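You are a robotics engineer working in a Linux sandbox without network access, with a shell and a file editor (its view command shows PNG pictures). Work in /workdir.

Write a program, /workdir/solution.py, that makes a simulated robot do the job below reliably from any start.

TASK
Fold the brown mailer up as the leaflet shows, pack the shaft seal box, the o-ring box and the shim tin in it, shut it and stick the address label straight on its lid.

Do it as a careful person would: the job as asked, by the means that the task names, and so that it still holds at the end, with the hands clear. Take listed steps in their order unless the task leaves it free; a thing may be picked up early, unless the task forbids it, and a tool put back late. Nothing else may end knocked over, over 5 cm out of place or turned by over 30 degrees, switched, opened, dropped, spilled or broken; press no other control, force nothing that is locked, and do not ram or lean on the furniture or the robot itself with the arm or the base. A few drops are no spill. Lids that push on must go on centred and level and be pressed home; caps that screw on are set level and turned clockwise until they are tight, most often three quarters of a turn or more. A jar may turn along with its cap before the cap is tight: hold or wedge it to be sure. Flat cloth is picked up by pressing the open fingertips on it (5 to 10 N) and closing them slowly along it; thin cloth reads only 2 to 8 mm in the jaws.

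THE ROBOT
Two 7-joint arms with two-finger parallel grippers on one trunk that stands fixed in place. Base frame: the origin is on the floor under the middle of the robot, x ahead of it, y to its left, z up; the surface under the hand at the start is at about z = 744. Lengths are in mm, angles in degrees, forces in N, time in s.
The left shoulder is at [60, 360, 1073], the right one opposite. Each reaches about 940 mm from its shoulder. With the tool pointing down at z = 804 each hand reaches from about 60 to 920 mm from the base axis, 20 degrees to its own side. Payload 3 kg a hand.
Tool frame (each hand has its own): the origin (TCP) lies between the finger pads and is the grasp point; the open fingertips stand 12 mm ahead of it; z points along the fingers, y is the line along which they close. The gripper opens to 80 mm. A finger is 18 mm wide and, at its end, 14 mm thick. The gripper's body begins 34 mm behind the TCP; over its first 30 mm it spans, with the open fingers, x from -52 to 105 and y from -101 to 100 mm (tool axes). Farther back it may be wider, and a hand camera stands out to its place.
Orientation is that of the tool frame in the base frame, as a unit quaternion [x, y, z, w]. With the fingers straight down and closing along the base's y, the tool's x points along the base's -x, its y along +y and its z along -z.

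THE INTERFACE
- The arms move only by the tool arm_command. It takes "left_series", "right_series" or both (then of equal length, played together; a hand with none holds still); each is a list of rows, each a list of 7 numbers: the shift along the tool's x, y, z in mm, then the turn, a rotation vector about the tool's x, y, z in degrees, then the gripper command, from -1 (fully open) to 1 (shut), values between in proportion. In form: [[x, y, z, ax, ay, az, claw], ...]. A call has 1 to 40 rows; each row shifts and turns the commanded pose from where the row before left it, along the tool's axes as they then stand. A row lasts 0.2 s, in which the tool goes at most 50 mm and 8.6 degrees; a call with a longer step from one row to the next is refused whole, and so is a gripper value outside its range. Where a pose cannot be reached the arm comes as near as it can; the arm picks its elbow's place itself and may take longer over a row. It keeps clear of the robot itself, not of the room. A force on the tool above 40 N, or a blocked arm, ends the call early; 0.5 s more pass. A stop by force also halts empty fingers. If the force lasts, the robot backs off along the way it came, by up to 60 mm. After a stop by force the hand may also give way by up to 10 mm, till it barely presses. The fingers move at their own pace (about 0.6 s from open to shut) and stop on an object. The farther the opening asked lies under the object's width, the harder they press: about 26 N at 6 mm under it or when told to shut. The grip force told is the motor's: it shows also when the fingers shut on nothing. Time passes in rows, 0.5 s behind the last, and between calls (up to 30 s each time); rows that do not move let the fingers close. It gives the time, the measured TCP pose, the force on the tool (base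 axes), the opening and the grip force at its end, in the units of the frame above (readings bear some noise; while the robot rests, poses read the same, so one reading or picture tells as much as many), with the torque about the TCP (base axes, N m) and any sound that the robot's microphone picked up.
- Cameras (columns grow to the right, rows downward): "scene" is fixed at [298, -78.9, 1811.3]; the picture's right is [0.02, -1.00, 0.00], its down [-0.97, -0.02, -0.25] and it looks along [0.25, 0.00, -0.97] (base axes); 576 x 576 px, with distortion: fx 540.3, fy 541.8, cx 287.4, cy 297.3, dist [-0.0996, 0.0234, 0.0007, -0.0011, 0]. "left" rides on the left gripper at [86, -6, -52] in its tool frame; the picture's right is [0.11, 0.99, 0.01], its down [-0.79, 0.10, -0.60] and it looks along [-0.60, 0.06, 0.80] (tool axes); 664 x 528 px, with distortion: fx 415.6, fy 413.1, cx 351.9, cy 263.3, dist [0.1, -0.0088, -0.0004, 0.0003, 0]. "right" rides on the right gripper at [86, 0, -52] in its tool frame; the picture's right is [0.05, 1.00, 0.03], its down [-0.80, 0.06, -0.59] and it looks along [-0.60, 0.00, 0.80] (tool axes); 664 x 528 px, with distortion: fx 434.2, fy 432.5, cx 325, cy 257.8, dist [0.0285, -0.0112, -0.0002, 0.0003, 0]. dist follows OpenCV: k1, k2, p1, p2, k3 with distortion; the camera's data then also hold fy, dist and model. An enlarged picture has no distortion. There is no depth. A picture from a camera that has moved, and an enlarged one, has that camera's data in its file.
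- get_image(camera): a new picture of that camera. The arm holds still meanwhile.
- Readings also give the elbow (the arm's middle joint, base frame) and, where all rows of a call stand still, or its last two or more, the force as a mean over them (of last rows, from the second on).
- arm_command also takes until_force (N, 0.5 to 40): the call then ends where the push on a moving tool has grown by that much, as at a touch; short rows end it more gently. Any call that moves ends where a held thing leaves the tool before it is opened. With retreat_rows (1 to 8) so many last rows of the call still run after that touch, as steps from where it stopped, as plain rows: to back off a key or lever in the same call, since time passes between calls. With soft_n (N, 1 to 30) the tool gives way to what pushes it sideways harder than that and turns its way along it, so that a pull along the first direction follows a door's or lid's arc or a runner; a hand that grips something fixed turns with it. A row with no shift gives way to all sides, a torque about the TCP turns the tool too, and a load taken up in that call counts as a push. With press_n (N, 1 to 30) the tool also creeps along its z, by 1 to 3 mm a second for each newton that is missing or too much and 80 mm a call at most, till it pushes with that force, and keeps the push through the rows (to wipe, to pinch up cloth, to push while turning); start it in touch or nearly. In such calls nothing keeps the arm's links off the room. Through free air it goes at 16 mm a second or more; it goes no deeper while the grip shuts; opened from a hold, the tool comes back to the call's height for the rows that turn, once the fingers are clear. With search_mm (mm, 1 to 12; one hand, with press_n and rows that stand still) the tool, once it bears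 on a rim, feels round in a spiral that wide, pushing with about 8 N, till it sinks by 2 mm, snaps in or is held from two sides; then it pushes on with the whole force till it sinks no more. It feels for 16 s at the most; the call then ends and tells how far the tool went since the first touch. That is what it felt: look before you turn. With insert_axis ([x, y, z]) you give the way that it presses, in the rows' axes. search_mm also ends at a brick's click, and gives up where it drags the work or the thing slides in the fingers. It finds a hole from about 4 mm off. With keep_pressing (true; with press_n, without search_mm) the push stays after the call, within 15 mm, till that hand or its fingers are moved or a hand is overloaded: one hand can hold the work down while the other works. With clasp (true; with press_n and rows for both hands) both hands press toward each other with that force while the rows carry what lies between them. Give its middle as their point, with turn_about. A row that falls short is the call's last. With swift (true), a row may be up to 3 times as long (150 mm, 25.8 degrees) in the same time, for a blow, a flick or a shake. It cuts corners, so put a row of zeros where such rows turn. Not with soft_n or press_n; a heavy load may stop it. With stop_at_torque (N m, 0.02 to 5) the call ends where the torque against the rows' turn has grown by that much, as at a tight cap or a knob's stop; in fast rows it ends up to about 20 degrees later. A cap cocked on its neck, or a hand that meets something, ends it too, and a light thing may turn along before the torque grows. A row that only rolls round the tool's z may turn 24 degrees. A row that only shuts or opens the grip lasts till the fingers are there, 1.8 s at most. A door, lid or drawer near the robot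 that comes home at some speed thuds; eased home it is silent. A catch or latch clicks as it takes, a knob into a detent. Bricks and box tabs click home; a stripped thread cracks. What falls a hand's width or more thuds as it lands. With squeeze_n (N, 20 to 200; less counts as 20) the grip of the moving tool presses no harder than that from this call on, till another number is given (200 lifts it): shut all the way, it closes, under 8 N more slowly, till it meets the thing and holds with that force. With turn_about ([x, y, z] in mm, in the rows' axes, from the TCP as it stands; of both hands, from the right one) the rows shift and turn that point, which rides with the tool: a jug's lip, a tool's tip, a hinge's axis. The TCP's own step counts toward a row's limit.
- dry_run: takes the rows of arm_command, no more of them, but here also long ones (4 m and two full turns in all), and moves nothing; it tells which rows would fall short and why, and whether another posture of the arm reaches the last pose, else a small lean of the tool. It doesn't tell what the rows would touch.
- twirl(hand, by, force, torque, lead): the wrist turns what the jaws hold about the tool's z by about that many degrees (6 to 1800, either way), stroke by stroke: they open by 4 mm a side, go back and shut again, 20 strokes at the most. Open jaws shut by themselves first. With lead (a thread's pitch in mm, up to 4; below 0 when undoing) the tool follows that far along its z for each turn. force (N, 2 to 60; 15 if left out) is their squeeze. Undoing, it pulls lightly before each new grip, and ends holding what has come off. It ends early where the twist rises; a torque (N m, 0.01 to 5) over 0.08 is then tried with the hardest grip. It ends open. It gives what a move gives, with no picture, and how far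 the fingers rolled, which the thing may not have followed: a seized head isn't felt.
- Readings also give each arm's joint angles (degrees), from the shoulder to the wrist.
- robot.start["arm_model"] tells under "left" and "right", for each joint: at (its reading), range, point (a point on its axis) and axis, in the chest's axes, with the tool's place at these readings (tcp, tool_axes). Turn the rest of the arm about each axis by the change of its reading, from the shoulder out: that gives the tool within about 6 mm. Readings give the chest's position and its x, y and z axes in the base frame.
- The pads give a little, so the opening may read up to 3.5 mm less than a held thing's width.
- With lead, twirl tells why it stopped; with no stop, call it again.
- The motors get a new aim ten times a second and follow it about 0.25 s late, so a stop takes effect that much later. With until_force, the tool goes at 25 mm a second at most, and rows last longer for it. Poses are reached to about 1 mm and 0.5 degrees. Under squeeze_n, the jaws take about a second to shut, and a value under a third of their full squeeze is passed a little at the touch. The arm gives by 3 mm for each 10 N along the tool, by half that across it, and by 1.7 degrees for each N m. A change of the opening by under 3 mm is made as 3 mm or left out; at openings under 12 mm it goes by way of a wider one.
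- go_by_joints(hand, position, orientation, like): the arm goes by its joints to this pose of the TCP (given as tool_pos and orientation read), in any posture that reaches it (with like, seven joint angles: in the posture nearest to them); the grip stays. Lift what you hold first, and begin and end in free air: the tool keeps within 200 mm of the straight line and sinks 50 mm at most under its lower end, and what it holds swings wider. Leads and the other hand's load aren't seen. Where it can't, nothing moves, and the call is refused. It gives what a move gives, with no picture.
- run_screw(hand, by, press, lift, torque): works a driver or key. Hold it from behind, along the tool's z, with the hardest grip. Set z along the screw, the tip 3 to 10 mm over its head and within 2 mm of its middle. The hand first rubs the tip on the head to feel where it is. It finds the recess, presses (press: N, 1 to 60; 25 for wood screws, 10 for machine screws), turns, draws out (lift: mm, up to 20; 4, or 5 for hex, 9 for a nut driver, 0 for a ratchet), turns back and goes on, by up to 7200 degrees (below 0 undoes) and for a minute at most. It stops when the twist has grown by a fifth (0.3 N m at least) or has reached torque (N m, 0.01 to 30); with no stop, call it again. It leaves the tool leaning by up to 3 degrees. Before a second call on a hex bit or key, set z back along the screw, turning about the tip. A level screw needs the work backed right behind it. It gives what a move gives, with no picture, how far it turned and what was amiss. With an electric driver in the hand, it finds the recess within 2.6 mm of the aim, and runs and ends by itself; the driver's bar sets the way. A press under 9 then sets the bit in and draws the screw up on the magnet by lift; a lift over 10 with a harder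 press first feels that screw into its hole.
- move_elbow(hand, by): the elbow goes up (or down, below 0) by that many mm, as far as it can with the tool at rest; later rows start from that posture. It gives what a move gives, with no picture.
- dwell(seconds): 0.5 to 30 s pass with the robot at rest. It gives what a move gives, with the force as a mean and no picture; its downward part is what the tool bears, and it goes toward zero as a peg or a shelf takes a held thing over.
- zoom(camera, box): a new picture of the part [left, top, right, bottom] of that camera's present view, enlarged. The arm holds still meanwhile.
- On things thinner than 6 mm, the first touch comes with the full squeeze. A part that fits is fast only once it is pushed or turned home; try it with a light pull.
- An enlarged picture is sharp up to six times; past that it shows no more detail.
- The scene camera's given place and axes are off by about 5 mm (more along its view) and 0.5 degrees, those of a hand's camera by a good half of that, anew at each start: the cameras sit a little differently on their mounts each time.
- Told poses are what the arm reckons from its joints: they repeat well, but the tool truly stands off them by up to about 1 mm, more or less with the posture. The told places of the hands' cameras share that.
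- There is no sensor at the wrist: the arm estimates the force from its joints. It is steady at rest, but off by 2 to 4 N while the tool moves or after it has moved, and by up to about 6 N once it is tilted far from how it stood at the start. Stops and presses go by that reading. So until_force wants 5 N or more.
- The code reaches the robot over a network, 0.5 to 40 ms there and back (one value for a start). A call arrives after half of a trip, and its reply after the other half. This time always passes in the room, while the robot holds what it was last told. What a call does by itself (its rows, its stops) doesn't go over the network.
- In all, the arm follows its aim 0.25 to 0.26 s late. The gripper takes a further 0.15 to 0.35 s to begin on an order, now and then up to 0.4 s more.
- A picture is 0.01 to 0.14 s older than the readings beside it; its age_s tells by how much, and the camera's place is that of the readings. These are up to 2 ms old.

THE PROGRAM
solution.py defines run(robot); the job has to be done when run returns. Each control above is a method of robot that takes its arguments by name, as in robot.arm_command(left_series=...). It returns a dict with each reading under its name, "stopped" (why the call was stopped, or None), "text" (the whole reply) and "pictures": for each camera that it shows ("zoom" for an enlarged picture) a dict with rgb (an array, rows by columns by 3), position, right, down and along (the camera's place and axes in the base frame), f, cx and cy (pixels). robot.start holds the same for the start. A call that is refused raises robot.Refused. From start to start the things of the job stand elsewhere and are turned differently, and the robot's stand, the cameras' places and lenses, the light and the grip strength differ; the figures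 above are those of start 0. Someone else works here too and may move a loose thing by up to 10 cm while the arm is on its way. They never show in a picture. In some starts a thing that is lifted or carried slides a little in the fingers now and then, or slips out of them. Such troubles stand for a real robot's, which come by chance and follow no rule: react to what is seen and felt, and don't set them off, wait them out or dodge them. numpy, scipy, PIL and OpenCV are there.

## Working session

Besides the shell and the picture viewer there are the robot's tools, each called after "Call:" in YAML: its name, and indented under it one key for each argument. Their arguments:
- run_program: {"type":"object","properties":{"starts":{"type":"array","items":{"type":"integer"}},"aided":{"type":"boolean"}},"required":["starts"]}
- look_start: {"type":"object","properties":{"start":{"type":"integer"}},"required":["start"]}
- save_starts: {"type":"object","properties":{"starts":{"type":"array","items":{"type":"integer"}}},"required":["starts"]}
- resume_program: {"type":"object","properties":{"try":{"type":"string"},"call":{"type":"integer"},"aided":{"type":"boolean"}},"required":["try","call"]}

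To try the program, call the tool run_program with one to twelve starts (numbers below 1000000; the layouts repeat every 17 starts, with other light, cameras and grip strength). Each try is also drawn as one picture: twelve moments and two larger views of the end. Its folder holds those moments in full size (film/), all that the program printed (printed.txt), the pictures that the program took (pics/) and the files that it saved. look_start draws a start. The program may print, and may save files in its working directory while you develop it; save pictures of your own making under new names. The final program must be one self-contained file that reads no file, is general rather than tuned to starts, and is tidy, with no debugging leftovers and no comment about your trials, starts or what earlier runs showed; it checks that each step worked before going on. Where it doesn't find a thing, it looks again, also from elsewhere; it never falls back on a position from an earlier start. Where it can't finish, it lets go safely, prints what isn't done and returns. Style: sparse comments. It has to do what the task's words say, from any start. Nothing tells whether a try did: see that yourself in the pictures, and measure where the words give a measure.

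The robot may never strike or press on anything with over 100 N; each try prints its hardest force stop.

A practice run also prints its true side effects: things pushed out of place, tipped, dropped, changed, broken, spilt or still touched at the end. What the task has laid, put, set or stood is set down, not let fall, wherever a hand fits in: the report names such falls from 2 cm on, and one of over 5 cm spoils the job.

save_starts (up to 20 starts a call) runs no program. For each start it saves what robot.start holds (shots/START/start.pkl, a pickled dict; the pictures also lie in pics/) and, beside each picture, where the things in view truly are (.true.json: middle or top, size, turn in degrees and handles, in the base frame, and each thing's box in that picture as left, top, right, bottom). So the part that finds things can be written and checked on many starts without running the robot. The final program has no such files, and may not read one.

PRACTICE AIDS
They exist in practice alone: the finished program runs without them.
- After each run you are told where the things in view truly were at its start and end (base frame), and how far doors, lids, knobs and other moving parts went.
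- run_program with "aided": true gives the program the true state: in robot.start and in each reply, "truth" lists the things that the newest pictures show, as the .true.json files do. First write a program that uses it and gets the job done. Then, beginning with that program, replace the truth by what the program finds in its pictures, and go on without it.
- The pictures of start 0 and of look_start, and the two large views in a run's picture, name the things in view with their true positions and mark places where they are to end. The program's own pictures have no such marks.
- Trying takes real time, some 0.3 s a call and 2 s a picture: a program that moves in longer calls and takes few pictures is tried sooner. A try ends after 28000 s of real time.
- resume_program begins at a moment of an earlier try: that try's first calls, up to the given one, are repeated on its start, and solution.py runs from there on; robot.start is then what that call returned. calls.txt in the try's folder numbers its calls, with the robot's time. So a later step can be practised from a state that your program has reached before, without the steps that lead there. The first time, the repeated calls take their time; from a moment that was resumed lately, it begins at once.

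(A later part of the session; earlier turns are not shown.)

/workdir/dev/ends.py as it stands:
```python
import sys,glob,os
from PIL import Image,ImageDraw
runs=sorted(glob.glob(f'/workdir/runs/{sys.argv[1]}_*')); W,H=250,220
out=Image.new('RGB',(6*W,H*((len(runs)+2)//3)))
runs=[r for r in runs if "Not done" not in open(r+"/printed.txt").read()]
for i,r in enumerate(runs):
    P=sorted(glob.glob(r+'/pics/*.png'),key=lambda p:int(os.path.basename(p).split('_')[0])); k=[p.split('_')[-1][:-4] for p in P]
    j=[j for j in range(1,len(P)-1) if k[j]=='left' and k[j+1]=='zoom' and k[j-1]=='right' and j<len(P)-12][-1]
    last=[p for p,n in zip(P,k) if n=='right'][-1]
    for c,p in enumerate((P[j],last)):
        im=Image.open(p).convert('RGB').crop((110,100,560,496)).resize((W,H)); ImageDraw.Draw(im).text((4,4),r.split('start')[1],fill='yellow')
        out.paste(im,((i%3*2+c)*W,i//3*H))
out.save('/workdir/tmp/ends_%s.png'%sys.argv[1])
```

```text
truly, at the start (base frame, mm): brown mailer middle [509.0, -57.0, 746.0], turned -81.0 degrees; shaft seal box middle [648.0, 323.0, 754.0], turned 12.0 degrees; brown mailer inside top [512.0, -56.0, 747.0], turned -81.0 degrees; o-ring box middle [796.0, 110.0, 752.0], turned 170.0 degrees; shim tin middle [636.0, 228.0, 753.0], turned 161.0 degrees; address label middle [618.0, -300.0, 819.0], turned -106.0 degrees; brown mailer right outer wall middle [528.0, -180.0, 746.0], turned to -0.0 degrees (shut 90.0, open 0.0); brown mailer right wall top middle [533.0, -215.0, 746.0], turned to 0.0 degrees (shut 90.0, open 0.0); brown mailer right back ear middle [615.0, -158.0, 746.0], turned to 0.0 degrees (shut 90.0, open 0.0); brown mailer right inner wall middle [539.0, -249.0, 746.0], turned to 0.0 degrees (shut 90.0, open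 0.0); label feeder middle [656.0, -311.0, 782.0], turned -106.0 degrees; brown mailer back wall middle [598.0, -43.0, 746.0], turned to -0.0 degrees (shut 90.0, open 0.0); brown mailer front wall middle [419.0, -71.0, 746.0], turned to 0.0 degrees (shut 90.0, open 0.0); brown mailer right lid wing middle [703.0, -133.0, 746.0], turned to 0.0 degrees (shut 90.0, open 0.0); brown mailer left inner wall middle [478.0, 135.0, 746.0], turned to 0.0 degrees (shut 90.0, open 0.0); brown mailer left back ear middle [579.0, 72.0, 746.0], turned to 0.0 degrees (shut 90.0, open 0.0)
truly, at the end (base frame, mm): brown mailer middle [531.0, 39.0, 746.0], turned -106.0 degrees; address label middle [524.0, 22.0, 808.0], turned -105.0 degrees; brown mailer left wall top middle [555.0, 126.0, 809.0], turned to 81.3 degrees (shut 90.0, open 0.0); label feeder middle [656.0, -311.0, 782.0], turned -106.0 degrees; brown mailer right wall top middle [506.0, -48.0, 809.0], turned to 80.5 degrees (shut 90.0, open 0.0); brown mailer left front ear middle [523.0, 135.0, 776.0], turned to 89.5 degrees (shut 90.0, open 0.0); brown mailer left outer wall middle [556.0, 129.0, 778.0], turned to 89.6 degrees (shut 90.0, open 0.0); brown mailer left lid wing middle [554.0, 118.0, 783.0], turned to 89.1 degrees (shut 90.0, open 0.0); brown mailer left inner wall middle [554.0, 122.0, 779.0], turned to 98.0 degrees (shut 90.0, open 0.0); brown mailer right outer wall middle [505.0, -51.0, 778.0], turned to 89.6 degrees (shut 90.0, open 0.0); brown mailer right lid wing middle [509.0, -40.0, 783.0], turned to 90.3 degrees (shut 90.0, open 0.0); brown mailer right inner wall middle [507.0, -44.0, 779.0], turned to 98.7 degrees (shut 90.0, open 0.0); brown mailer lid middle [531.0, 39.0, 806.0], turned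 to 91.1 degrees (shut 90.0, open 0.0); brown mailer front wall middle [473.0, 55.0, 777.0], turned to 89.2 degrees (shut 90.0, open 0.0); brown mailer tuck flap middle [476.0, 54.0, 776.0], turned to 88.5 degrees (shut 90.0, open 0.0); brown mailer back wall middle [587.0, 23.0, 777.0], turned to 91.2 degrees (shut 90.0, open 0.0)
truly, parts that move: brown mailer right outer wall turns from 90 (shut) to 0 (open) degrees: -0 at the start, -0 to 90.4 on the way, 89.6 at the end; brown mailer right wall top turns from 90 (shut) to 0 (open) degrees: 0 at the start, -0.1 to 98.7 on the way, 80.5 at the end; brown mailer right back ear turns from 90 (shut) to 0 (open) degrees: 0 at the start, -38.7 to 150.5 on the way, 89.5 at the end; brown mailer right inner wall turns from 90 (shut) to 0 (open) degrees: 0 at the start, -0.1 to 109.9 on the way, 98.7 at the end; brown mailer back wall turns from 90 (shut) to 0 (open) degrees: -0 at the start, -0 to 150.9 on the way, 91.2 at the end; brown mailer front wall turns from 90 (shut) to 0 (open) degrees: 0 at the start, 0 to 128.2 on the way, 89.2 at the end; brown mailer right lid wing turns from 90 (shut) to 0 (open) degrees: 0 at the start, 0 to 154.9 on the way, 90.3 at the end; brown mailer left inner wall turns from 90 (shut) to 0 (open) degrees: 0 at the start, 0 to 109.8 on the way, 98 at the end
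While packing, the shim tin slipped out
Trying to pack the shim tin: the shim tin is not in the mailer

start 4044: the program ran to its end; ended at 920 s after 622 calls; force stops 0; side effects: none; picture: runs/105_start4044/film.png
truly, at the start (base frame, mm): brown mailer middle [474.0, 75.0, 745.0], turned -68.0 degrees; shaft seal box middle [616.0, 368.0, 752.0], turned 80.0 degrees; brown mailer inside top [478.0, 76.0, 746.0], turned -68.0 degrees; o-ring box middle [499.0, 524.0, 752.0], turned 4.0 degrees; shim tin middle [378.0, 438.0, 752.0], turned 157.0 degrees; address label middle [635.0, -177.0, 819.0], turned -94.0 degrees; brown mailer right outer wall middle [522.0, -41.0, 745.0], turned to -0.0 degrees (shut 90.0, open 0.0); brown mailer right wall top middle [535.0, -73.0, 745.0], turned to 0.0 degrees (shut 90.0, open 0.0); brown mailer right inner wall middle [548.0, -105.0, 745.0], turned to 0.0 degrees (shut 90.0, open 0.0); brown mailer right back ear middle [601.0, 1.0, 745.0], turned to 0.0 degrees (shut 90.0, open 0.0); brown mailer right front ear middle [436.0, -67.0, 745.0], turned to -0.0 degrees (shut 90.0, open 0.0); brown mailer back wall middle [558.0, 109.0, 745.0], turned to -0.0 degrees (shut 90.0, open 0.0); label feeder middle [676.0, -180.0, 781.0], turned -94.0 degrees; brown mailer front wall middle [391.0, 40.0, 745.0], turned to 0.0 degrees (shut 90.0, open 0.0); brown mailer right lid wing middle [681.0, 46.0, 745.0], turned to 0.0 degrees (shut 90.0, open 0.0); brown mailer lid middle [640.0, 143.0, 745.0], turned to -0.0 degrees (shut 90.0, open 0.0)
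truly, at the end (base frame, mm): brown mailer middle [526.0, 39.0, 745.0], turned -106.0 degrees; address label middle [520.0, 21.0, 807.0], turned -106.0 degrees; brown mailer left wall top middle [551.0, 126.0, 809.0], turned to 80.8 degrees (shut 90.0, open 0.0); brown mailer right wall top middle [501.0, -47.0, 809.0], turned to 79.8 degrees (shut 90.0, open 0.0); brown mailer left front ear middle [520.0, 135.0, 775.0], turned to 89.5 degrees (shut 90.0, open 0.0); label feeder middle [676.0, -180.0, 781.0], turned -94.0 degrees; brown mailer left outer wall middle [552.0, 129.0, 777.0], turned to 89.6 degrees (shut 90.0, open 0.0); brown mailer left lid wing middle [550.0, 118.0, 782.0], turned to 89.1 degrees (shut 90.0, open 0.0); brown mailer left inner wall middle [550.0, 122.0, 778.0], turned to 98.5 degrees (shut 90.0, open 0.0); brown mailer right outer wall middle [500.0, -51.0, 777.0], turned to 89.6 degrees (shut 90.0, open 0.0); brown mailer right lid wing middle [504.0, -40.0, 782.0], turned to 89.1 degrees (shut 90.0, open 0.0); brown mailer right inner wall middle [502.0, -44.0, 778.0], turned to 99.4 degrees (shut 90.0, open 0.0); brown mailer lid middle [526.0, 39.0, 806.0], turned to 91.2 degrees (shut 90.0, open 0.0); brown mailer front wall middle [469.0, 56.0, 776.0], turned to 89.3 degrees (shut 90.0, open 0.0); brown mailer tuck flap middle [472.0, 55.0, 775.0], turned to 88.4 degrees (shut 90.0, open 0.0); brown mailer back wall middle [582.0, 23.0, 777.0], turned to 91.1 degrees (shut 90.0, open 0.0)
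truly, parts that move: brown mailer right outer wall turns from 90 (shut) to 0 (open) degrees: -0 at the start, -0 to 90.4 on the way, 89.6 at the end; brown mailer right wall top turns from 90 (shut) to 0 (open) degrees: 0 at the start, -0.1 to 97 on the way, 79.8 at the end; brown mailer right inner wall turns from 90 (shut) to 0 (open) degrees: 0 at the start, 0 to 109.3 on the way, 99.4 at the end; brown mailer right back ear turns from 90 (shut) to 0 (open) degrees: 0 at the start, -35.4 to 150.2 on the way, 89.5 at the end; brown mailer right front ear turns from 90 (shut) to 0 (open) degrees: -0 at the start, -0 to 150.7 on the way, 89.5 at the end; brown mailer back wall turns from 90 (shut) to 0 (open) degrees: -0 at the start, -0 to 150.1 on the way, 91.1 at the end; brown mailer front wall turns from 90 (shut) to 0 (open) degrees: 0 at the start, 0 to 127.7 on the way, 89.3 at the end; brown mailer right lid wing turns from 90 (shut) to 0 (open) degrees: 0 at the start, 0 to 150.3 on the way, 89.1 at the end

start 4045: the program ran to its end; ended at 946 s after 622 calls; force stops 0; side effects: none; picture: runs/105_start4045/film.png
truly, at the start (base frame, mm): brown mailer middle [581.0, 110.0, 742.0], turned -67.0 degrees; shaft seal box middle [753.0, 467.0, 750.0], turned 95.0 degrees; brown mailer inside top [585.0, 112.0, 743.0], turned -67.0 degrees; o-ring box middle [635.0, 385.0, 748.0], turned 128.0 degrees; shim tin middle [528.0, 385.0, 749.0], turned -80.0 degrees; address label middle [738.0, -91.0, 815.0], turned -117.0 degrees; brown mailer right front ear middle [544.0, -32.0, 742.0], turned to -0.0 degrees (shut 90.0, open 0.0); brown mailer right outer wall middle [630.0, -5.0, 742.0], turned to -0.0 degrees (shut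 90.0, open 0.0); brown mailer front wall middle [498.0, 75.0, 742.0], turned to 0.0 degrees (shut 90.0, open 0.0); brown mailer right wall top middle [643.0, -38.0, 742.0], turned to 0.0 degrees (shut 90.0, open 0.0); brown mailer right inner wall middle [656.0, -69.0, 742.0], turned to 0.0 degrees (shut 90.0, open 0.0); brown mailer right back ear middle [708.0, 37.0, 742.0], turned to 0.0 degrees (shut 90.0, open 0.0); brown mailer back wall middle [665.0, 145.0, 742.0], turned to -0.0 degrees (shut 90.0, open 0.0); brown mailer left front ear middle [454.0, 183.0, 742.0], turned to -0.0 degrees (shut 90.0, open 0.0); label feeder middle [774.0, -109.0, 778.0], turned -117.0 degrees; brown mailer left outer wall middle [533.0, 225.0, 742.0], turned to -0.0 degrees (shut 90.0, open 0.0)
truly, at the end (base frame, mm): brown mailer middle [527.0, 190.0, 742.0], turned -122.0 degrees; address label middle [515.0, 174.0, 804.0], turned -122.0 degrees; brown mailer left wall top middle [575.0, 266.0, 805.0], turned to 80.8 degrees (shut 90.0, open 0.0); brown mailer right wall top middle [479.0, 113.0, 805.0], turned to 82.6 degrees (shut 90.0, open 0.0); brown mailer left outer wall middle [577.0, 269.0, 773.0], turned to 89.6 degrees (shut 90.0, open 0.0); brown mailer left lid wing middle [571.0, 258.0, 779.0], turned to 91.4 degrees (shut 90.0, open 0.0); brown mailer left inner wall middle [573.0, 263.0, 775.0], turned to 98.4 degrees (shut 90.0, open 0.0); brown mailer right outer wall middle [477.0, 110.0, 773.0], turned to 89.6 degrees (shut 90.0, open 0.0); brown mailer right lid wing middle [484.0, 120.0, 779.0], turned to 90.1 degrees (shut 90.0, open 0.0); brown mailer lid middle [527.0, 189.0, 802.0], turned to 91.1 degrees (shut 90.0, open 0.0); brown mailer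 front wall middle [477.0, 221.0, 773.0], turned to 89.2 degrees (shut 90.0, open 0.0); brown mailer right inner wall middle [481.0, 116.0, 774.0], turned to 96.7 degrees (shut 90.0, open 0.0); brown mailer tuck flap middle [479.0, 219.0, 772.0], turned to 88.5 degrees (shut 90.0, open 0.0); label feeder middle [774.0, -109.0, 778.0], turned -117.0 degrees; brown mailer back wall middle [577.0, 159.0, 773.0], turned to 91.2 degrees (shut 90.0, open 0.0)
truly, parts that move: brown mailer right front ear turns from 90 (shut) to 0 (open) degrees: -0 at the start, -0 to 153.1 on the way, 89.5 at the end; brown mailer right outer wall turns from 90 (shut) to 0 (open) degrees: -0 at the start, -2.3 to 90.4 on the way, 89.6 at the end; brown mailer front wall turns from 90 (shut) to 0 (open) degrees: 0 at the start, 0 to 127.4 on the way, 89.2 at the end; brown mailer right wall top turns from 90 (shut) to 0 (open) degrees: 0 at the start, -0.1 to 98.3 on the way, 82.6 at the end; brown mailer right inner wall turns from 90 (shut) to 0 (open) degrees: 0 at the start, 0 to 109.7 on the way, 96.7 at the end; brown mailer right back ear turns from 90 (shut) to 0 (open) degrees: 0 at the start, -36 to 151.3 on the way, 89.5 at the end; brown mailer back wall turns from 90 (shut) to 0 (open) degrees: -0 at the start, -0 to 150.2 on the way, 91.2 at the end; brown mailer left front ear turns from 90 (shut) to 0 (open) degrees: -0 at the start, -0 to 154.2 on the way, 89.5 at the end

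start 4046: the program ran to its end; ended at 951 s after 617 calls; force stops 0; side effects: none; picture: runs/105_start4046/film.png
truly, at the start (base frame, mm): brown mailer middle [491.0, -153.0, 746.0], turned -80.0 degrees; shaft seal box middle [556.0, 132.0, 754.0], turned -136.0 degrees; brown mailer inside top [495.0, -152.0, 747.0], turned -80.0 degrees; o-ring box middle [678.0, 228.0, 753.0], turned -42.0 degrees; shim tin middle [584.0, 208.0, 752.0], turned -35.0 degrees; address label middle [621.0, -365.0, 819.0], turned -129.0 degrees; label feeder middle [653.0, -390.0, 782.0], turned -129.0 degrees; brown mailer right back ear middle [599.0, -251.0, 746.0], turned to 0.0 degrees (shut 90.0, open 0.0); brown mailer right wall top middle [519.0, -310.0, 746.0], turned to 0.0 degrees (shut 90.0, open 0.0); brown mailer right lid wing middle [687.0, -224.0, 746.0], turned to 0.0 degrees (shut 90.0, open 0.0); brown mailer right outer wall middle [513.0, -276.0, 746.0], turned to -0.0 degrees (shut 90.0, open 0.0); brown mailer right inner wall middle [525.0, -344.0, 746.0], turned to 0.0 degrees (shut 90.0, open 0.0); brown mailer back wall middle [580.0, -136.0, 746.0], turned to -0.0 degrees (shut 90.0, open 0.0); brown mailer lid middle [667.0, -120.0, 746.0], turned to -0.0 degrees (shut 90.0, open 0.0); brown mailer right front ear middle [424.0, -283.0, 746.0], turned to -0.0 degrees (shut 90.0, open 0.0); mailer leaflet middle [921.0, -307.0, 877.0], turned -96.0 degrees
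truly, at the end (base frame, mm): brown mailer middle [524.0, 37.0, 746.0], turned -106.0 degrees; address label middle [516.0, 20.0, 808.0], turned -105.0 degrees; brown mailer left wall top middle [549.0, 123.0, 809.0], turned to 82.1 degrees (shut 90.0, open 0.0); brown mailer right wall top middle [499.0, -50.0, 809.0], turned to 81.1 degrees (shut 90.0, open 0.0); label feeder middle [653.0, -390.0, 782.0], turned -129.0 degrees; brown mailer left outer wall middle [550.0, 126.0, 777.0], turned to 89.6 degrees (shut 90.0, open 0.0); brown mailer left lid wing middle [547.0, 115.0, 783.0], turned to 90.1 degrees (shut 90.0, open 0.0); brown mailer left inner wall middle [548.0, 120.0, 779.0], turned to 97.1 degrees (shut 90.0, open 0.0); brown mailer right outer wall middle [498.0, -53.0, 777.0], turned to 89.6 degrees (shut 90.0, open 0.0); brown mailer right lid wing middle [502.0, -43.0, 783.0], turned to 89.1 degrees (shut 90.0, open 0.0); brown mailer right inner wall middle [500.0, -47.0, 779.0], turned to 98.2 degrees (shut 90.0, open 0.0); brown mailer lid middle [524.0, 36.0, 806.0], turned to 91.1 degrees (shut 90.0, open 0.0); brown mailer front wall middle [467.0, 53.0, 777.0], turned to 89.2 degrees (shut 90.0, open 0.0); brown mailer tuck flap middle [470.0, 52.0, 776.0], turned to 88.5 degrees (shut 90.0, open 0.0); brown mailer back wall middle [580.0, 21.0, 777.0], turned to 91.2 degrees (shut 90.0, open 0.0); blue work t-shirt middle [658.0, 597.0, 786.0], its own corners (two of the hem, then the upper outer ends) [[525.0, 609.0, 746.0], [666.0, 613.0, 745.0], [552.0, 506.0, 748.0], [584.0, 662.0, 745.0]], the middle of its top edge [786.0, 554.0, 753.0], 13% lying open
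truly, parts that move: brown mailer right back ear turns from 90 (shut) to 0 (open) degrees: 0 at the start, -34.5 to 149.7 on the way, 89.5 at the end; brown mailer right wall top turns from 90 (shut) to 0 (open) degrees: 0 at the start, 0 to 96.7 on the way, 81.1 at the end; brown mailer right lid wing turns from 90 (shut) to 0 (open) degrees: 0 at the start, 0 to 151.8 on the way, 89.1 at the end; brown mailer right outer wall turns from 90 (shut) to 0 (open) degrees: -0 at the start, -0 to 90.4 on the way, 89.6 at the end; brown mailer right inner wall turns from 90 (shut) to 0 (open) degrees: 0 at the start, 0 to 110.2 on the way, 98.2 at the end; brown mailer back wall turns from 90 (shut) to 0 (open) degrees: -0 at the start, -0 to 149.8 on the way, 91.2 at the end; brown mailer lid turns from 90 (shut) to 0 (open) degrees: -0 at the start, -116 to 91.5 on the way, 91.1 at the end; brown mailer right front ear turns from 90 (shut) to 0 (open) degrees: -0 at the start, -0 to 152.1 on the way, 89.5 at the end
```

```bash
cd /workdir && python3 dev/ends.py 105 && sed -n 140,420p src/f_job.py
```

```text
    with crew.folding({"front": (90,), "back": (88,), ("front ear", side): (90,), ("back ear", side): (90,),
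                       ("side", side): (90, 30, 95)}):
        bench.arms.heard = ""
        crew.play((roll_script if folds["liner", side] < 35 else reroll_script)(folds["side", side]))
        folds.update({("side", side): 51, ("rim", side): 45, ("liner", side): 65})
        lock_tabs(crew)
        folds.update({(name, side): 90 for name in ("side", "rim", "liner")})
        crew.play(leave(front_grip(90)))
    require(folds["side", side] > 82, "the side wall is not locked")


def lid_angle(folds):
    return folds["lid"] + folds["back"] - 88


def crease_tuck(bench):
    folds = bench.folds

    def script():
        return tuck_script(lid_angle(folds), folds["tuck"], 134 if folds["tuck"] < 40 else 137)

    crew, _ = easier_crew(bench, SIDE_GRIP, script())
    crew.take(lambda: SIDE_GRIP, script(), press=4)
    with crew.folding({"lid": (-72, -105, 10), "tuck": (78, 0, 125)}):
        crew.play(script() + leave(SIDE_GRIP))
    require(folds["tuck"] > 65 and folds["lid"] < -50, "the tuck flap is not creased")


def crease_wing(bench, side):
    folds, crew = bench.folds, Crew(bench, side)

    def script():
        return wing_script(lid_angle(folds), 160 if folds["wing", side] < 40 else 165)

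    crew.take(lambda: UPRIGHT_GRIP, [hold([SIDE_GRIP, UPRIGHT_GRIP])] * (side > 0) + script(), press=4)
    with crew.folding({"lid": (folds["lid"], -105, -40), ("wing", side): (88, 0, 125)}):
        crew.play(script() + leave(UPRIGHT_GRIP))
    require(folds["wing", side] > 80, "a wing of the lid is not creased")


def make_way(bench, part):
    """Draws the mailer away from a part."""
    toward = unit(apply(inv(bench.M), part.T[:3, 3]) * [1, 1, 0])
    crew = Crew(bench, 1 if toward[0] > 0 else -1)
    places = [bench.M @ pose(-100 * rot(Z, angle) @ toward) for angle in range(-60, 61, 20)]
    crew.carry(lambda: UPRIGHT_GRIP, bench.best_place(crew.approach(UPRIGHT_GRIP), places)[0])
    crew.play(leave(UPRIGHT_GRIP) + [LOOK])


def put_in(bench, part):
    seal, rings, tin = bench.parts
    slots = {seal: (-27, 56.5 - seal.size[:2].mean() / 2, 4), rings: (31, -5, 0),
             tin: (-27, 55.5 - seal.size[:2].mean() - tin.size[1] / 2, 4)}
    x, y, play = slots[part]
    if not bench.pick(part):
        make_way(bench, part)
        require(bench.pick(part), f"the {part.name} lies too close to the mailer")
    start = part.T @ part.grip
    over = hand((x, y - play, 95))
    lifted = bench.above(start, bench.z + 125 - start[2, 3])
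    bench.bring(bench.above(start, 30), mm=25)
    turn = np.mean([90 + wrap(yaw_of(T) - 90) for T in (start, bench.M @ over)])
    ways = [[lifted, hand(apply(bench.M, (-150, by, 110)), cs(turn)), bench.M @ over] for by in (-60, -25, 10)]
    bench.bring(bench.arms.choose("left", ways, 80, bench.mailer()), mm=35)
    bench.look()
    bench.bring(bench.M @ np.array([over, hand((x, y - play, 36))]), mm=20)
    bench.bring(bench.M @ np.array([hand((x, y - play, 21.5)), hand((x, y, 21.5))]), mm=5, rest=1)
    bench.release()
    bench.arms.go("left", bench.M @ np.array([hand((x, y, 80)), hand((x, 0, 130))]), mm=25)


def pack(bench, part):
    try:
        put_in(bench, part)
    except Slipped as mishap:
        print(f"While packing, {mishap}")
    view = bench.peer("left", bench.M[:3, 3], -bench.M[:2, 1], -22, 260)
    found = part.find([view], apply(bench.M, 1.5 * Z), (130, 130), lift=1)
    bench.look()
    require(found and (np.abs(apply(inv(bench.M), part.T[:3, 3])[:2]) < (70, 45)).all(),
            f"the {part.name} is not in the mailer")
    bench.loose.remove(part)


def shut_lid(bench):
    folds, crew = bench.folds, Crew(bench, 1)
    script = shut_script if lid_angle(folds) < 10 else reshut_script
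    if script is shut_script:
        bench.label.grip = side, swivel = label_reach(bench)
        labelling = key_moments(sum(label_scripts(LABEL_X * side, 0, swivel), []) + press_script(LABEL_X * side), side)
        crew.take(lambda: SIDE_GRIP, script(lid_angle(folds)), labelling, press=4)
    shut = {"lid": (90, -70, 92), "tuck": (90, 50, 92), "back": (90,), ("wing", 1): (90,), ("wing", -1): (90,)}
    with crew.folding(shut, {"lid": 45, "tuck": 68}):
        if lid_angle(folds) < 80:
            crew.play(script(lid_angle(folds)))
    require(lid_angle(folds) > 80, "the lid is not shut")


def label_reach(bench):
    """Which side's hand fetches the label, and how far it turns about its closing line to reach the feeder."""
    arms, swivels, options = bench.arms, np.arange(0, 56, 5), []
    for side, h in ((1, "right"), (-1, "left")):
        chain, cost = arms.chain[h], swivels / 10 - side
        for y, z, away in ((-28, 7, 0), (-28, 7, 50), (0, 100, 0)):
            tools = mirrored([back(label_hand(0, y, z, swivel), away) for swivel in swivels], side)
            q, miss = chain.solve(bench.label.T @ tools)
            balls = chain.balls(q, 46)
            room = np.minimum(clearance(balls, [arms.fixtures["stand"]]), apart(balls, arms.chain[OTHER[h]].shoulder))
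            cost += (18 - chain.slack(q)).clip(0) + miss + (25 - room).clip(0)
            cost += (np.abs(q - chain.EASY).max(1) - 130).clip(0)
        options.append((cost.min(), side, swivels[cost.argmin()]))
    return min(options)[1:]


def peel_label(bench):
    arms, label = bench.arms, bench.label
    bench.stand_back()
    before = label.T
    views = [bench.peer("right", before[:3, 3], camera, 0, 230) for camera in ((0, -1), (-1, -0.5))]
    require(label.find(views, before[:3, 3], (170, 170), lift=3), "the label is not on its feeder")
    if label.T[:3, 0] @ before[:3, 0] < 0:
        label.T = label.T @ level(0, 0, 0, 180)
    bench.note_feeder()
    if np.linalg.norm(step(before, label.T)[0]) > 30:
        label.grip = label_reach(bench)
    side, swivel = label.grip
    h = HANDS[::-side][WORKER]

    def at(y, z):
        return label.T @ mirrored(label_hand(0, y, z, swivel), side)[0]

    if h == "left":
        bench.travel("right", hand((330, -720, 1070), (-0.34, -0.94)))
    bench.travel(h, up(back(at(-28, 7), 50), 10), 46)
    del arms.fixtures["label"]
    feeder = arms.fixtures.pop("feeder")
    try:
        arms.go(h, [back(at(-28, 7), 40), at(-28, 7)], mm=12)
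        for gap, y, z in ((12, -28, 7), (12, -23, 14), (0, -23, 14)):
            arms.go(h, at(y, z), gap=gap, mm=4, rest=3)
        arms.go(h, at(-3, 64), mm=5, rest=1)
        bench.carried = label
        arms.go(h, at(0, 110), mm=25)
    finally:
        arms.fixtures["feeder"] = feeder


def label_skew(bench, crew, swivel):
    """Shows the label to the other hand's camera and tells how far it sits aside, ahead and turned in the jaws."""
    shown = up(label_lay(LABEL_X * crew.side, swivel, 71), 30)
    root = pose(apply(bench.M @ mirrored(shown, crew.side)[0], 12 * Z), bench.M[:3, :3])

    def build(x):
        return bench.label.outline(bench.label.size, root @ pose(R=rot(X, x[4])) @ level(*x[:4]) @ pose(28.5 * Y))

    for camera, lean in (((-0.6, 1), -5), ((-1, 0.4), 5), ((-0.3, 1), 10)):
        crew.play([work(shown, gap=0, far=True),
                   hold(bench.gaze((LABEL_X * crew.side, 8, 125), camera, lean, 320), gap=80, far=True)])
        x, share, count = fit([bench.view(crew.hands[HOLDER])], whiteness, build, (0, 0, 0, 0, -45), (8, 8, 1, 12, 3),
                              (16, 8, 4, 2))
        if share > 0.5 and count > 20:
            return x[[0, 1, 3]]
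    bench.carried = None
    raise Trouble("the label is not in the jaws")


def stick_label(bench):
    label = bench.label
    if bench.carried is not label:
        peel_label(bench)
    side, swivel = label.grip
    crew = Crew(bench, side)
    aside, ahead, turned = label_skew(bench, crew, swivel)
    laying, leaving = label_scripts(side * (LABEL_X - aside), np.clip(1.5 - ahead, -12, 12), swivel - side * turned)
    crew.play(laying)
    bench.carried = None
    try:
        crew.play(leaving)
    except Trouble:
        bench.stand_back()


def press_home(bench):
    """Presses label and lid down and measures the label, whose slope tells whether the lid stays shut."""
    label, (side, _) = bench.label, bench.label.grip

    def build(x):
        return label.outline(label.size, bench.M @ hinge(59 * Y + 63 * Z, X, -x[3]) @ level(x[0], x[1], 64.5, x[2]))

    Crew(bench, side).play(press_script(side * LABEL_X))
    bench.stand_back()
    bench.look()
    top, label.colour = apply(bench.M, (LABEL_X, 0, 64.5)), whiteness
    views = [bench.peer("right", top, (0, -1), -15, 240), bench.view("left")]
    require(label.find(views, top, (120, 120), lift=3), "the label is not seen on the lid")
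    seen = inv(bench.M) @ label.T
    x, y, turn, gape = fit(views, whiteness, build, (*seen[:2, 3], yaw_of(seen), 0), (9, 9, 5, 8), (12, 8, 5, 3, 2))[0]
    require(gape < 1, "the lid springs up")
    require(abs(x) < 50 and abs(y) < 14 and abs(wrap(turn, 180)) < 5, "the label is askew")


def let_go(bench, keep=None):
    arms = bench.arms
    if bench.carried in bench.parts:
        bench.set_down(bench.carried.T)
    if keep is None or bench.carried is not keep:
        for h in HANDS:
            if arms.gap[h] == 0 and arms.width(h) > 1:
                arms.go(h, gap=arms.width(h) + 20, rest=3, squeeze_n=200)
        bench.stand_back()


def plan(bench):
    return [("find the things", Bench.survey),
            ("raise the front wall", raise_front_wall),
            ("raise the back wall", raise_back_wall),
            ("fold and lock the right side", fold_side, 1),
            ("fold and lock the left side", fold_side, -1),
            ("crease the tuck flap", crease_tuck),
            ("crease the left wing", crease_wing, -1),
            ("crease the right wing", crease_wing, 1),
            *[(f"pack the {part.name}", pack, part) for part in bench.parts],
            ("shut the lid", shut_lid),
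            ("lay the label on the lid", stick_label),
            ("press label and lid down", press_home)]


def persist(bench, name, action, *details):
    """Tries a step until it works, or the same thing has gone wrong three times."""
    troubles = []
    while len(troubles) < 9 and all(troubles.count(trouble) < 3 for trouble in troubles):
        try:
            if troubles:
                let_go(bench, bench.label)
                if bench.table is not None:
                    bench.look()
            return action(bench, *details)
        except (Trouble, ValueError, bench.robot.Refused) as trouble:
            print(f"Trying to {name}: {trouble}")
            troubles.append(str(trouble))
    raise Stuck


def run(robot):
    bench = Bench(robot)
    steps = plan(bench)
    try:
        while steps:
            persist(bench, *steps[0])
            steps.pop(0)
    except Stuck:
        print("Not done:", "; ".join(name for name, *_ in steps))
    with suppress(Stuck):
        persist(bench, "let go", let_go)
```

View /workdir/tmp/ends_105.png

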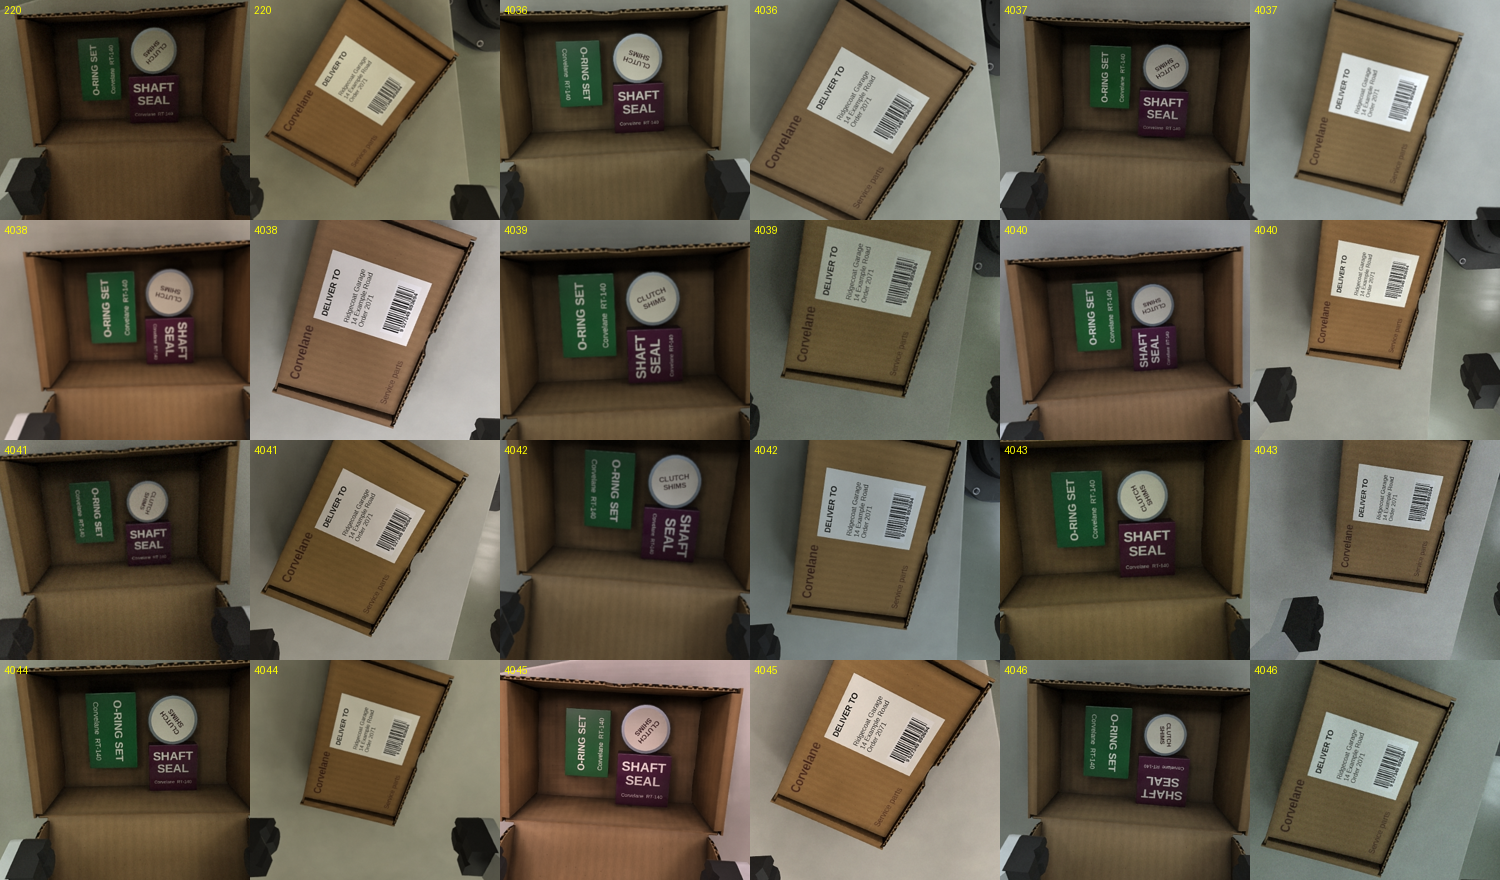

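Call:
run_program:
  starts: [4047,4048,4049,4050,4051,4052,510001,510003,510004,510005,510008,510015]
  aided: false

```text
start 4047: the program ran to its end; ended at 1000 s after 668 calls; force stops 0; side effects: none; picture: runs/106_start4047/film.png
truly, at the start (base frame, mm): brown mailer middle [491.0, 109.0, 738.0], turned -174.0 degrees; shaft seal box middle [461.0, 314.0, 746.0], turned 170.0 degrees; brown mailer inside top [492.0, 105.0, 740.0], turned -174.0 degrees; o-ring box middle [638.0, 330.0, 746.0], turned -61.0 degrees; shim tin middle [386.0, 312.0, 746.0], turned -145.0 degrees; address label middle [342.0, -312.0, 812.0], turned -103.0 degrees; brown mailer front wall middle [482.0, 198.0, 738.0], turned to 0.0 degrees (shut 90.0, open 0.0); brown mailer right front ear middle [366.0, 185.0, 738.0], turned to -0.0 degrees (shut 90.0, open 0.0); brown mailer tuck flap middle [520.0, -155.0, 738.0], turned to -0.0 degrees (shut 90.0, open 0.0); brown mailer lid middle [511.0, -70.0, 738.0], turned to -0.0 degrees (shut 90.0, open 0.0); brown mailer left lid wing middle [615.0, -59.0, 738.0], turned to 0.0 degrees (shut 90.0, open 0.0); brown mailer left front ear middle [597.0, 210.0, 738.0], turned to -0.0 degrees (shut 90.0, open 0.0); brown mailer back wall middle [501.0, 18.0, 738.0], turned to -0.0 degrees (shut 90.0, open 0.0); brown mailer right lid wing middle [406.0, -82.0, 738.0], turned to 0.0 degrees (shut 90.0, open 0.0); brown mailer left back ear middle [616.0, 32.0, 738.0], turned to 0.0 degrees (shut 90.0, open 0.0); brown mailer right outer wall middle [367.0, 95.0, 738.0], turned to -0.0 degrees (shut 90.0, open 0.0)
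truly, at the end (base frame, mm): brown mailer middle [525.0, -52.0, 738.0], turned -106.0 degrees; address label middle [520.0, -69.0, 801.0], turned -107.0 degrees; label feeder middle [382.0, -321.0, 774.0], turned -103.0 degrees; brown mailer left wall top middle [550.0, 35.0, 802.0], turned to 81.7 degrees (shut 90.0, open 0.0); brown mailer right wall top middle [500.0, -139.0, 802.0], turned to 80.5 degrees (shut 90.0, open 0.0); brown mailer left outer wall middle [551.0, 38.0, 770.0], turned to 89.6 degrees (shut 90.0, open 0.0); brown mailer left lid wing middle [549.0, 26.0, 776.0], turned to 90.5 degrees (shut 90.0, open 0.0); brown mailer left inner wall middle [549.0, 31.0, 771.0], turned to 97.6 degrees (shut 90.0, open 0.0); brown mailer right outer wall middle [500.0, -142.0, 770.0], turned to 89.6 degrees (shut 90.0, open 0.0); brown mailer right lid wing middle [503.0, -131.0, 776.0], turned to 89.1 degrees (shut 90.0, open 0.0); brown mailer right inner wall middle [501.0, -135.0, 772.0], turned to 98.8 degrees (shut 90.0, open 0.0); brown mailer lid middle [526.0, -52.0, 799.0], turned to 91.3 degrees (shut 90.0, open 0.0); brown mailer front wall middle [468.0, -35.0, 770.0], turned to 89.4 degrees (shut 90.0, open 0.0); brown mailer tuck flap middle [471.0, -36.0, 769.0], turned to 88.3 degrees (shut 90.0, open 0.0); brown mailer back wall middle [582.0, -68.0, 770.0], turned to 91.0 degrees (shut 90.0, open 0.0)
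truly, parts that move: brown mailer front wall turns from 90 (shut) to 0 (open) degrees: 0 at the start, 0 to 127.7 on the way, 89.4 at the end; brown mailer right front ear turns from 90 (shut) to 0 (open) degrees: -0 at the start, -0 to 151.4 on the way, 89.5 at the end; brown mailer tuck flap turns from 90 (shut) to 0 (open) degrees: -0 at the start, -0.3 to 133.2 on the way, 88.3 at the end; brown mailer lid turns from 90 (shut) to 0 (open) degrees: -0 at the start, -116.6 to 91.5 on the way, 91.3 at the end; brown mailer left lid wing turns from 90 (shut) to 0 (open) degrees: 0 at the start, -0.3 to 156.1 on the way, 90.5 at the end; brown mailer left front ear turns from 90 (shut) to 0 (open) degrees: -0 at the start, -0 to 156.4 on the way, 89.5 at the end; brown mailer back wall turns from 90 (shut) to 0 (open) degrees: -0 at the start, -0 to 151.3 on the way, 91 at the end; brown mailer right lid wing turns from 90 (shut) to 0 (open) degrees: 0 at the start, 0 to 150.8 on the way, 89.1 at the end

start 4048: the program ran to its end; ended at 974 s after 650 calls; force stops 0; side effects: none; picture: runs/106_start4048/film.png
truly, at the start (base frame, mm): brown mailer middle [507.0, 47.0, 738.0], turned -101.0 degrees; shaft seal box middle [405.0, 345.0, 746.0], turned -42.0 degrees; brown mailer inside top [511.0, 46.0, 739.0], turned -101.0 degrees; o-ring box middle [531.0, 398.0, 745.0], turned -133.0 degrees; shim tin middle [661.0, 312.0, 745.0], turned 175.0 degrees; address label middle [680.0, -230.0, 811.0], turned -50.0 degrees; brown mailer right outer wall middle [483.0, -76.0, 738.0], turned to -0.0 degrees (shut 90.0, open 0.0); brown mailer right wall top middle [476.0, -110.0, 738.0], turned to 0.0 degrees (shut 90.0, open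 0.0); brown mailer right front ear middle [397.0, -50.0, 738.0], turned to -0.0 degrees (shut 90.0, open 0.0); brown mailer right back ear middle [572.0, -85.0, 738.0], turned to 0.0 degrees (shut 90.0, open 0.0); brown mailer right inner wall middle [469.0, -144.0, 738.0], turned to 0.0 degrees (shut 90.0, open 0.0); brown mailer front wall middle [418.0, 64.0, 738.0], turned to 0.0 degrees (shut 90.0, open 0.0); brown mailer back wall middle [596.0, 29.0, 738.0], turned to -0.0 degrees (shut 90.0, open 0.0); brown mailer right lid wing middle [663.0, -92.0, 738.0], turned to 0.0 degrees (shut 90.0, open 0.0); brown mailer left inner wall middle [544.0, 237.0, 738.0], turned to 0.0 degrees (shut 90.0, open 0.0); brown mailer lid middle [683.0, 12.0, 738.0], turned to -0.0 degrees (shut 90.0, open 0.0)
truly, at the end (base frame, mm): brown mailer middle [528.0, 129.0, 738.0], turned -121.0 degrees; address label middle [516.0, 114.0, 800.0], turned -120.0 degrees; brown mailer left wall top middle [574.0, 207.0, 801.0], turned to 87.9 degrees (shut 90.0, open 0.0); brown mailer right wall top middle [482.0, 51.0, 802.0], turned to 80.2 degrees (shut 90.0, open 0.0); brown mailer left outer wall middle [575.0, 210.0, 770.0], turned to 89.6 degrees (shut 90.0, open 0.0); brown mailer left lid wing middle [570.0, 199.0, 775.0], turned to 89.7 degrees (shut 90.0, open 0.0); brown mailer left inner wall middle [572.0, 203.0, 770.0], turned to 91.5 degrees (shut 90.0, open 0.0); label feeder middle [711.0, -204.0, 774.0], turned -50.0 degrees; brown mailer right outer wall middle [480.0, 49.0, 770.0], turned to 89.6 degrees (shut 90.0, open 0.0); brown mailer right lid wing middle [487.0, 58.0, 775.0], turned to 89.1 degrees (shut 90.0, open 0.0); brown mailer right inner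 wall middle [484.0, 55.0, 771.0], turned to 99.1 degrees (shut 90.0, open 0.0); brown mailer lid middle [528.0, 129.0, 799.0], turned to 91.2 degrees (shut 90.0, open 0.0); brown mailer front wall middle [477.0, 159.0, 769.0], turned to 89.3 degrees (shut 90.0, open 0.0); brown mailer tuck flap middle [479.0, 158.0, 768.0], turned to 88.4 degrees (shut 90.0, open 0.0); brown mailer back wall middle [578.0, 99.0, 770.0], turned to 91.1 degrees (shut 90.0, open 0.0)
truly, parts that move: brown mailer right outer wall turns from 90 (shut) to 0 (open) degrees: -0 at the start, -0 to 90.4 on the way, 89.6 at the end; brown mailer right wall top turns from 90 (shut) to 0 (open) degrees: 0 at the start, 0 to 98 on the way, 80.2 at the end; brown mailer right front ear turns from 90 (shut) to 0 (open) degrees: -0 at the start, -0 to 151.5 on the way, 89.5 at the end; brown mailer right back ear turns from 90 (shut) to 0 (open) degrees: 0 at the start, -35.1 to 150.8 on the way, 89.5 at the end; brown mailer right inner wall turns from 90 (shut) to 0 (open) degrees: 0 at the start, 0 to 110.1 on the way, 99.1 at the end; brown mailer front wall turns from 90 (shut) to 0 (open) degrees: 0 at the start, 0 to 127.8 on the way, 89.3 at the end; brown mailer back wall turns from 90 (shut) to 0 (open) degrees: -0 at the start, -0 to 150 on the way, 91.1 at the end; brown mailer right lid wing turns from 90 (shut) to 0 (open) degrees: 0 at the start, 0 to 153.5 on the way, 89.1 at the end
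Trying to raise the front wall: the shaft seal box is not gripped

start 4049: the program ran to its end; ended at 1133 s after 750 calls; force stops 3, the hardest at 74 N; side effects: none; picture: runs/106_start4049/film.png
truly, at the start (base frame, mm): brown mailer middle [557.0, -10.0, 749.0], turned 43.0 degrees; shaft seal box middle [350.0, 300.0, 757.0], turned 125.0 degrees; brown mailer inside top [555.0, -7.0, 751.0], turned 43.0 degrees; o-ring box middle [479.0, 342.0, 757.0], turned 1.0 degrees; shim tin middle [562.0, 287.0, 757.0], turned 91.0 degrees; address label middle [513.0, -346.0, 823.0], turned -117.0 degrees; brown mailer right lid wing middle [513.0, 194.0, 749.0], turned to 0.0 degrees (shut 90.0, open 0.0); brown mailer tuck flap middle [378.0, 184.0, 749.0], turned to -0.0 degrees (shut 90.0, open 0.0); brown mailer lid middle [436.0, 122.0, 749.0], turned to -0.0 degrees (shut 90.0, open 0.0); brown mailer right back ear middle [582.0, 134.0, 749.0], turned to 0.0 degrees (shut 90.0, open 0.0); brown mailer left front ear middle [533.0, -154.0, 749.0], turned to -0.0 degrees (shut 90.0, open 0.0); brown mailer back wall middle [496.0, 57.0, 749.0], turned to -0.0 degrees (shut 90.0, open 0.0); brown mailer left wall top middle [440.0, -119.0, 749.0], turned to 0.0 degrees (shut 90.0, open 0.0); brown mailer left outer wall middle [466.0, -95.0, 749.0], turned to -0.0 degrees (shut 90.0, open 0.0); brown mailer left inner wall middle [415.0, -142.0, 749.0], turned to 0.0 degrees (shut 90.0, open 0.0); label feeder middle [549.0, -364.0, 785.0], turned -117.0 degrees
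truly, at the end (base frame, mm): brown mailer middle [496.0, -50.0, 749.0], turned -105.0 degrees; address label middle [490.0, -68.0, 812.0], turned -105.0 degrees; label feeder middle [549.0, -365.0, 785.0], turned -116.0 degrees; brown mailer left wall top middle [519.0, 37.0, 813.0], turned to 83.7 degrees (shut 90.0, open 0.0); brown mailer right wall top middle [472.0, -137.0, 813.0], turned to 86.5 degrees (shut 90.0, open 0.0); brown mailer left outer wall middle [520.0, 41.0, 781.0], turned to 89.6 degrees (shut 90.0, open 0.0); brown mailer left lid wing middle [518.0, 30.0, 787.0], turned to 89.1 degrees (shut 90.0, open 0.0); brown mailer left inner wall middle [518.0, 34.0, 782.0], turned to 95.6 degrees (shut 90.0, open 0.0); brown mailer right outer wall middle [471.0, -140.0, 781.0], turned to 89.6 degrees (shut 90.0, open 0.0); brown mailer right lid wing middle [475.0, -129.0, 787.0], turned to 90.5 degrees (shut 90.0, open 0.0); brown mailer right inner wall middle [473.0, -133.0, 782.0], turned to 92.8 degrees (shut 90.0, open 0.0); brown mailer lid middle [496.0, -50.0, 810.0], turned to 91.2 degrees (shut 90.0, open 0.0); brown mailer front wall middle [438.0, -34.0, 781.0], turned to 89.3 degrees (shut 90.0, open 0.0); brown mailer tuck flap middle [441.0, -35.0, 780.0], turned to 88.3 degrees (shut 90.0, open 0.0); brown mailer back wall middle [552.0, -65.0, 781.0], turned to 91.1 degrees (shut 90.0, open 0.0); mailer leaflet middle [840.0, -211.0, 881.0], turned -95.0 degrees
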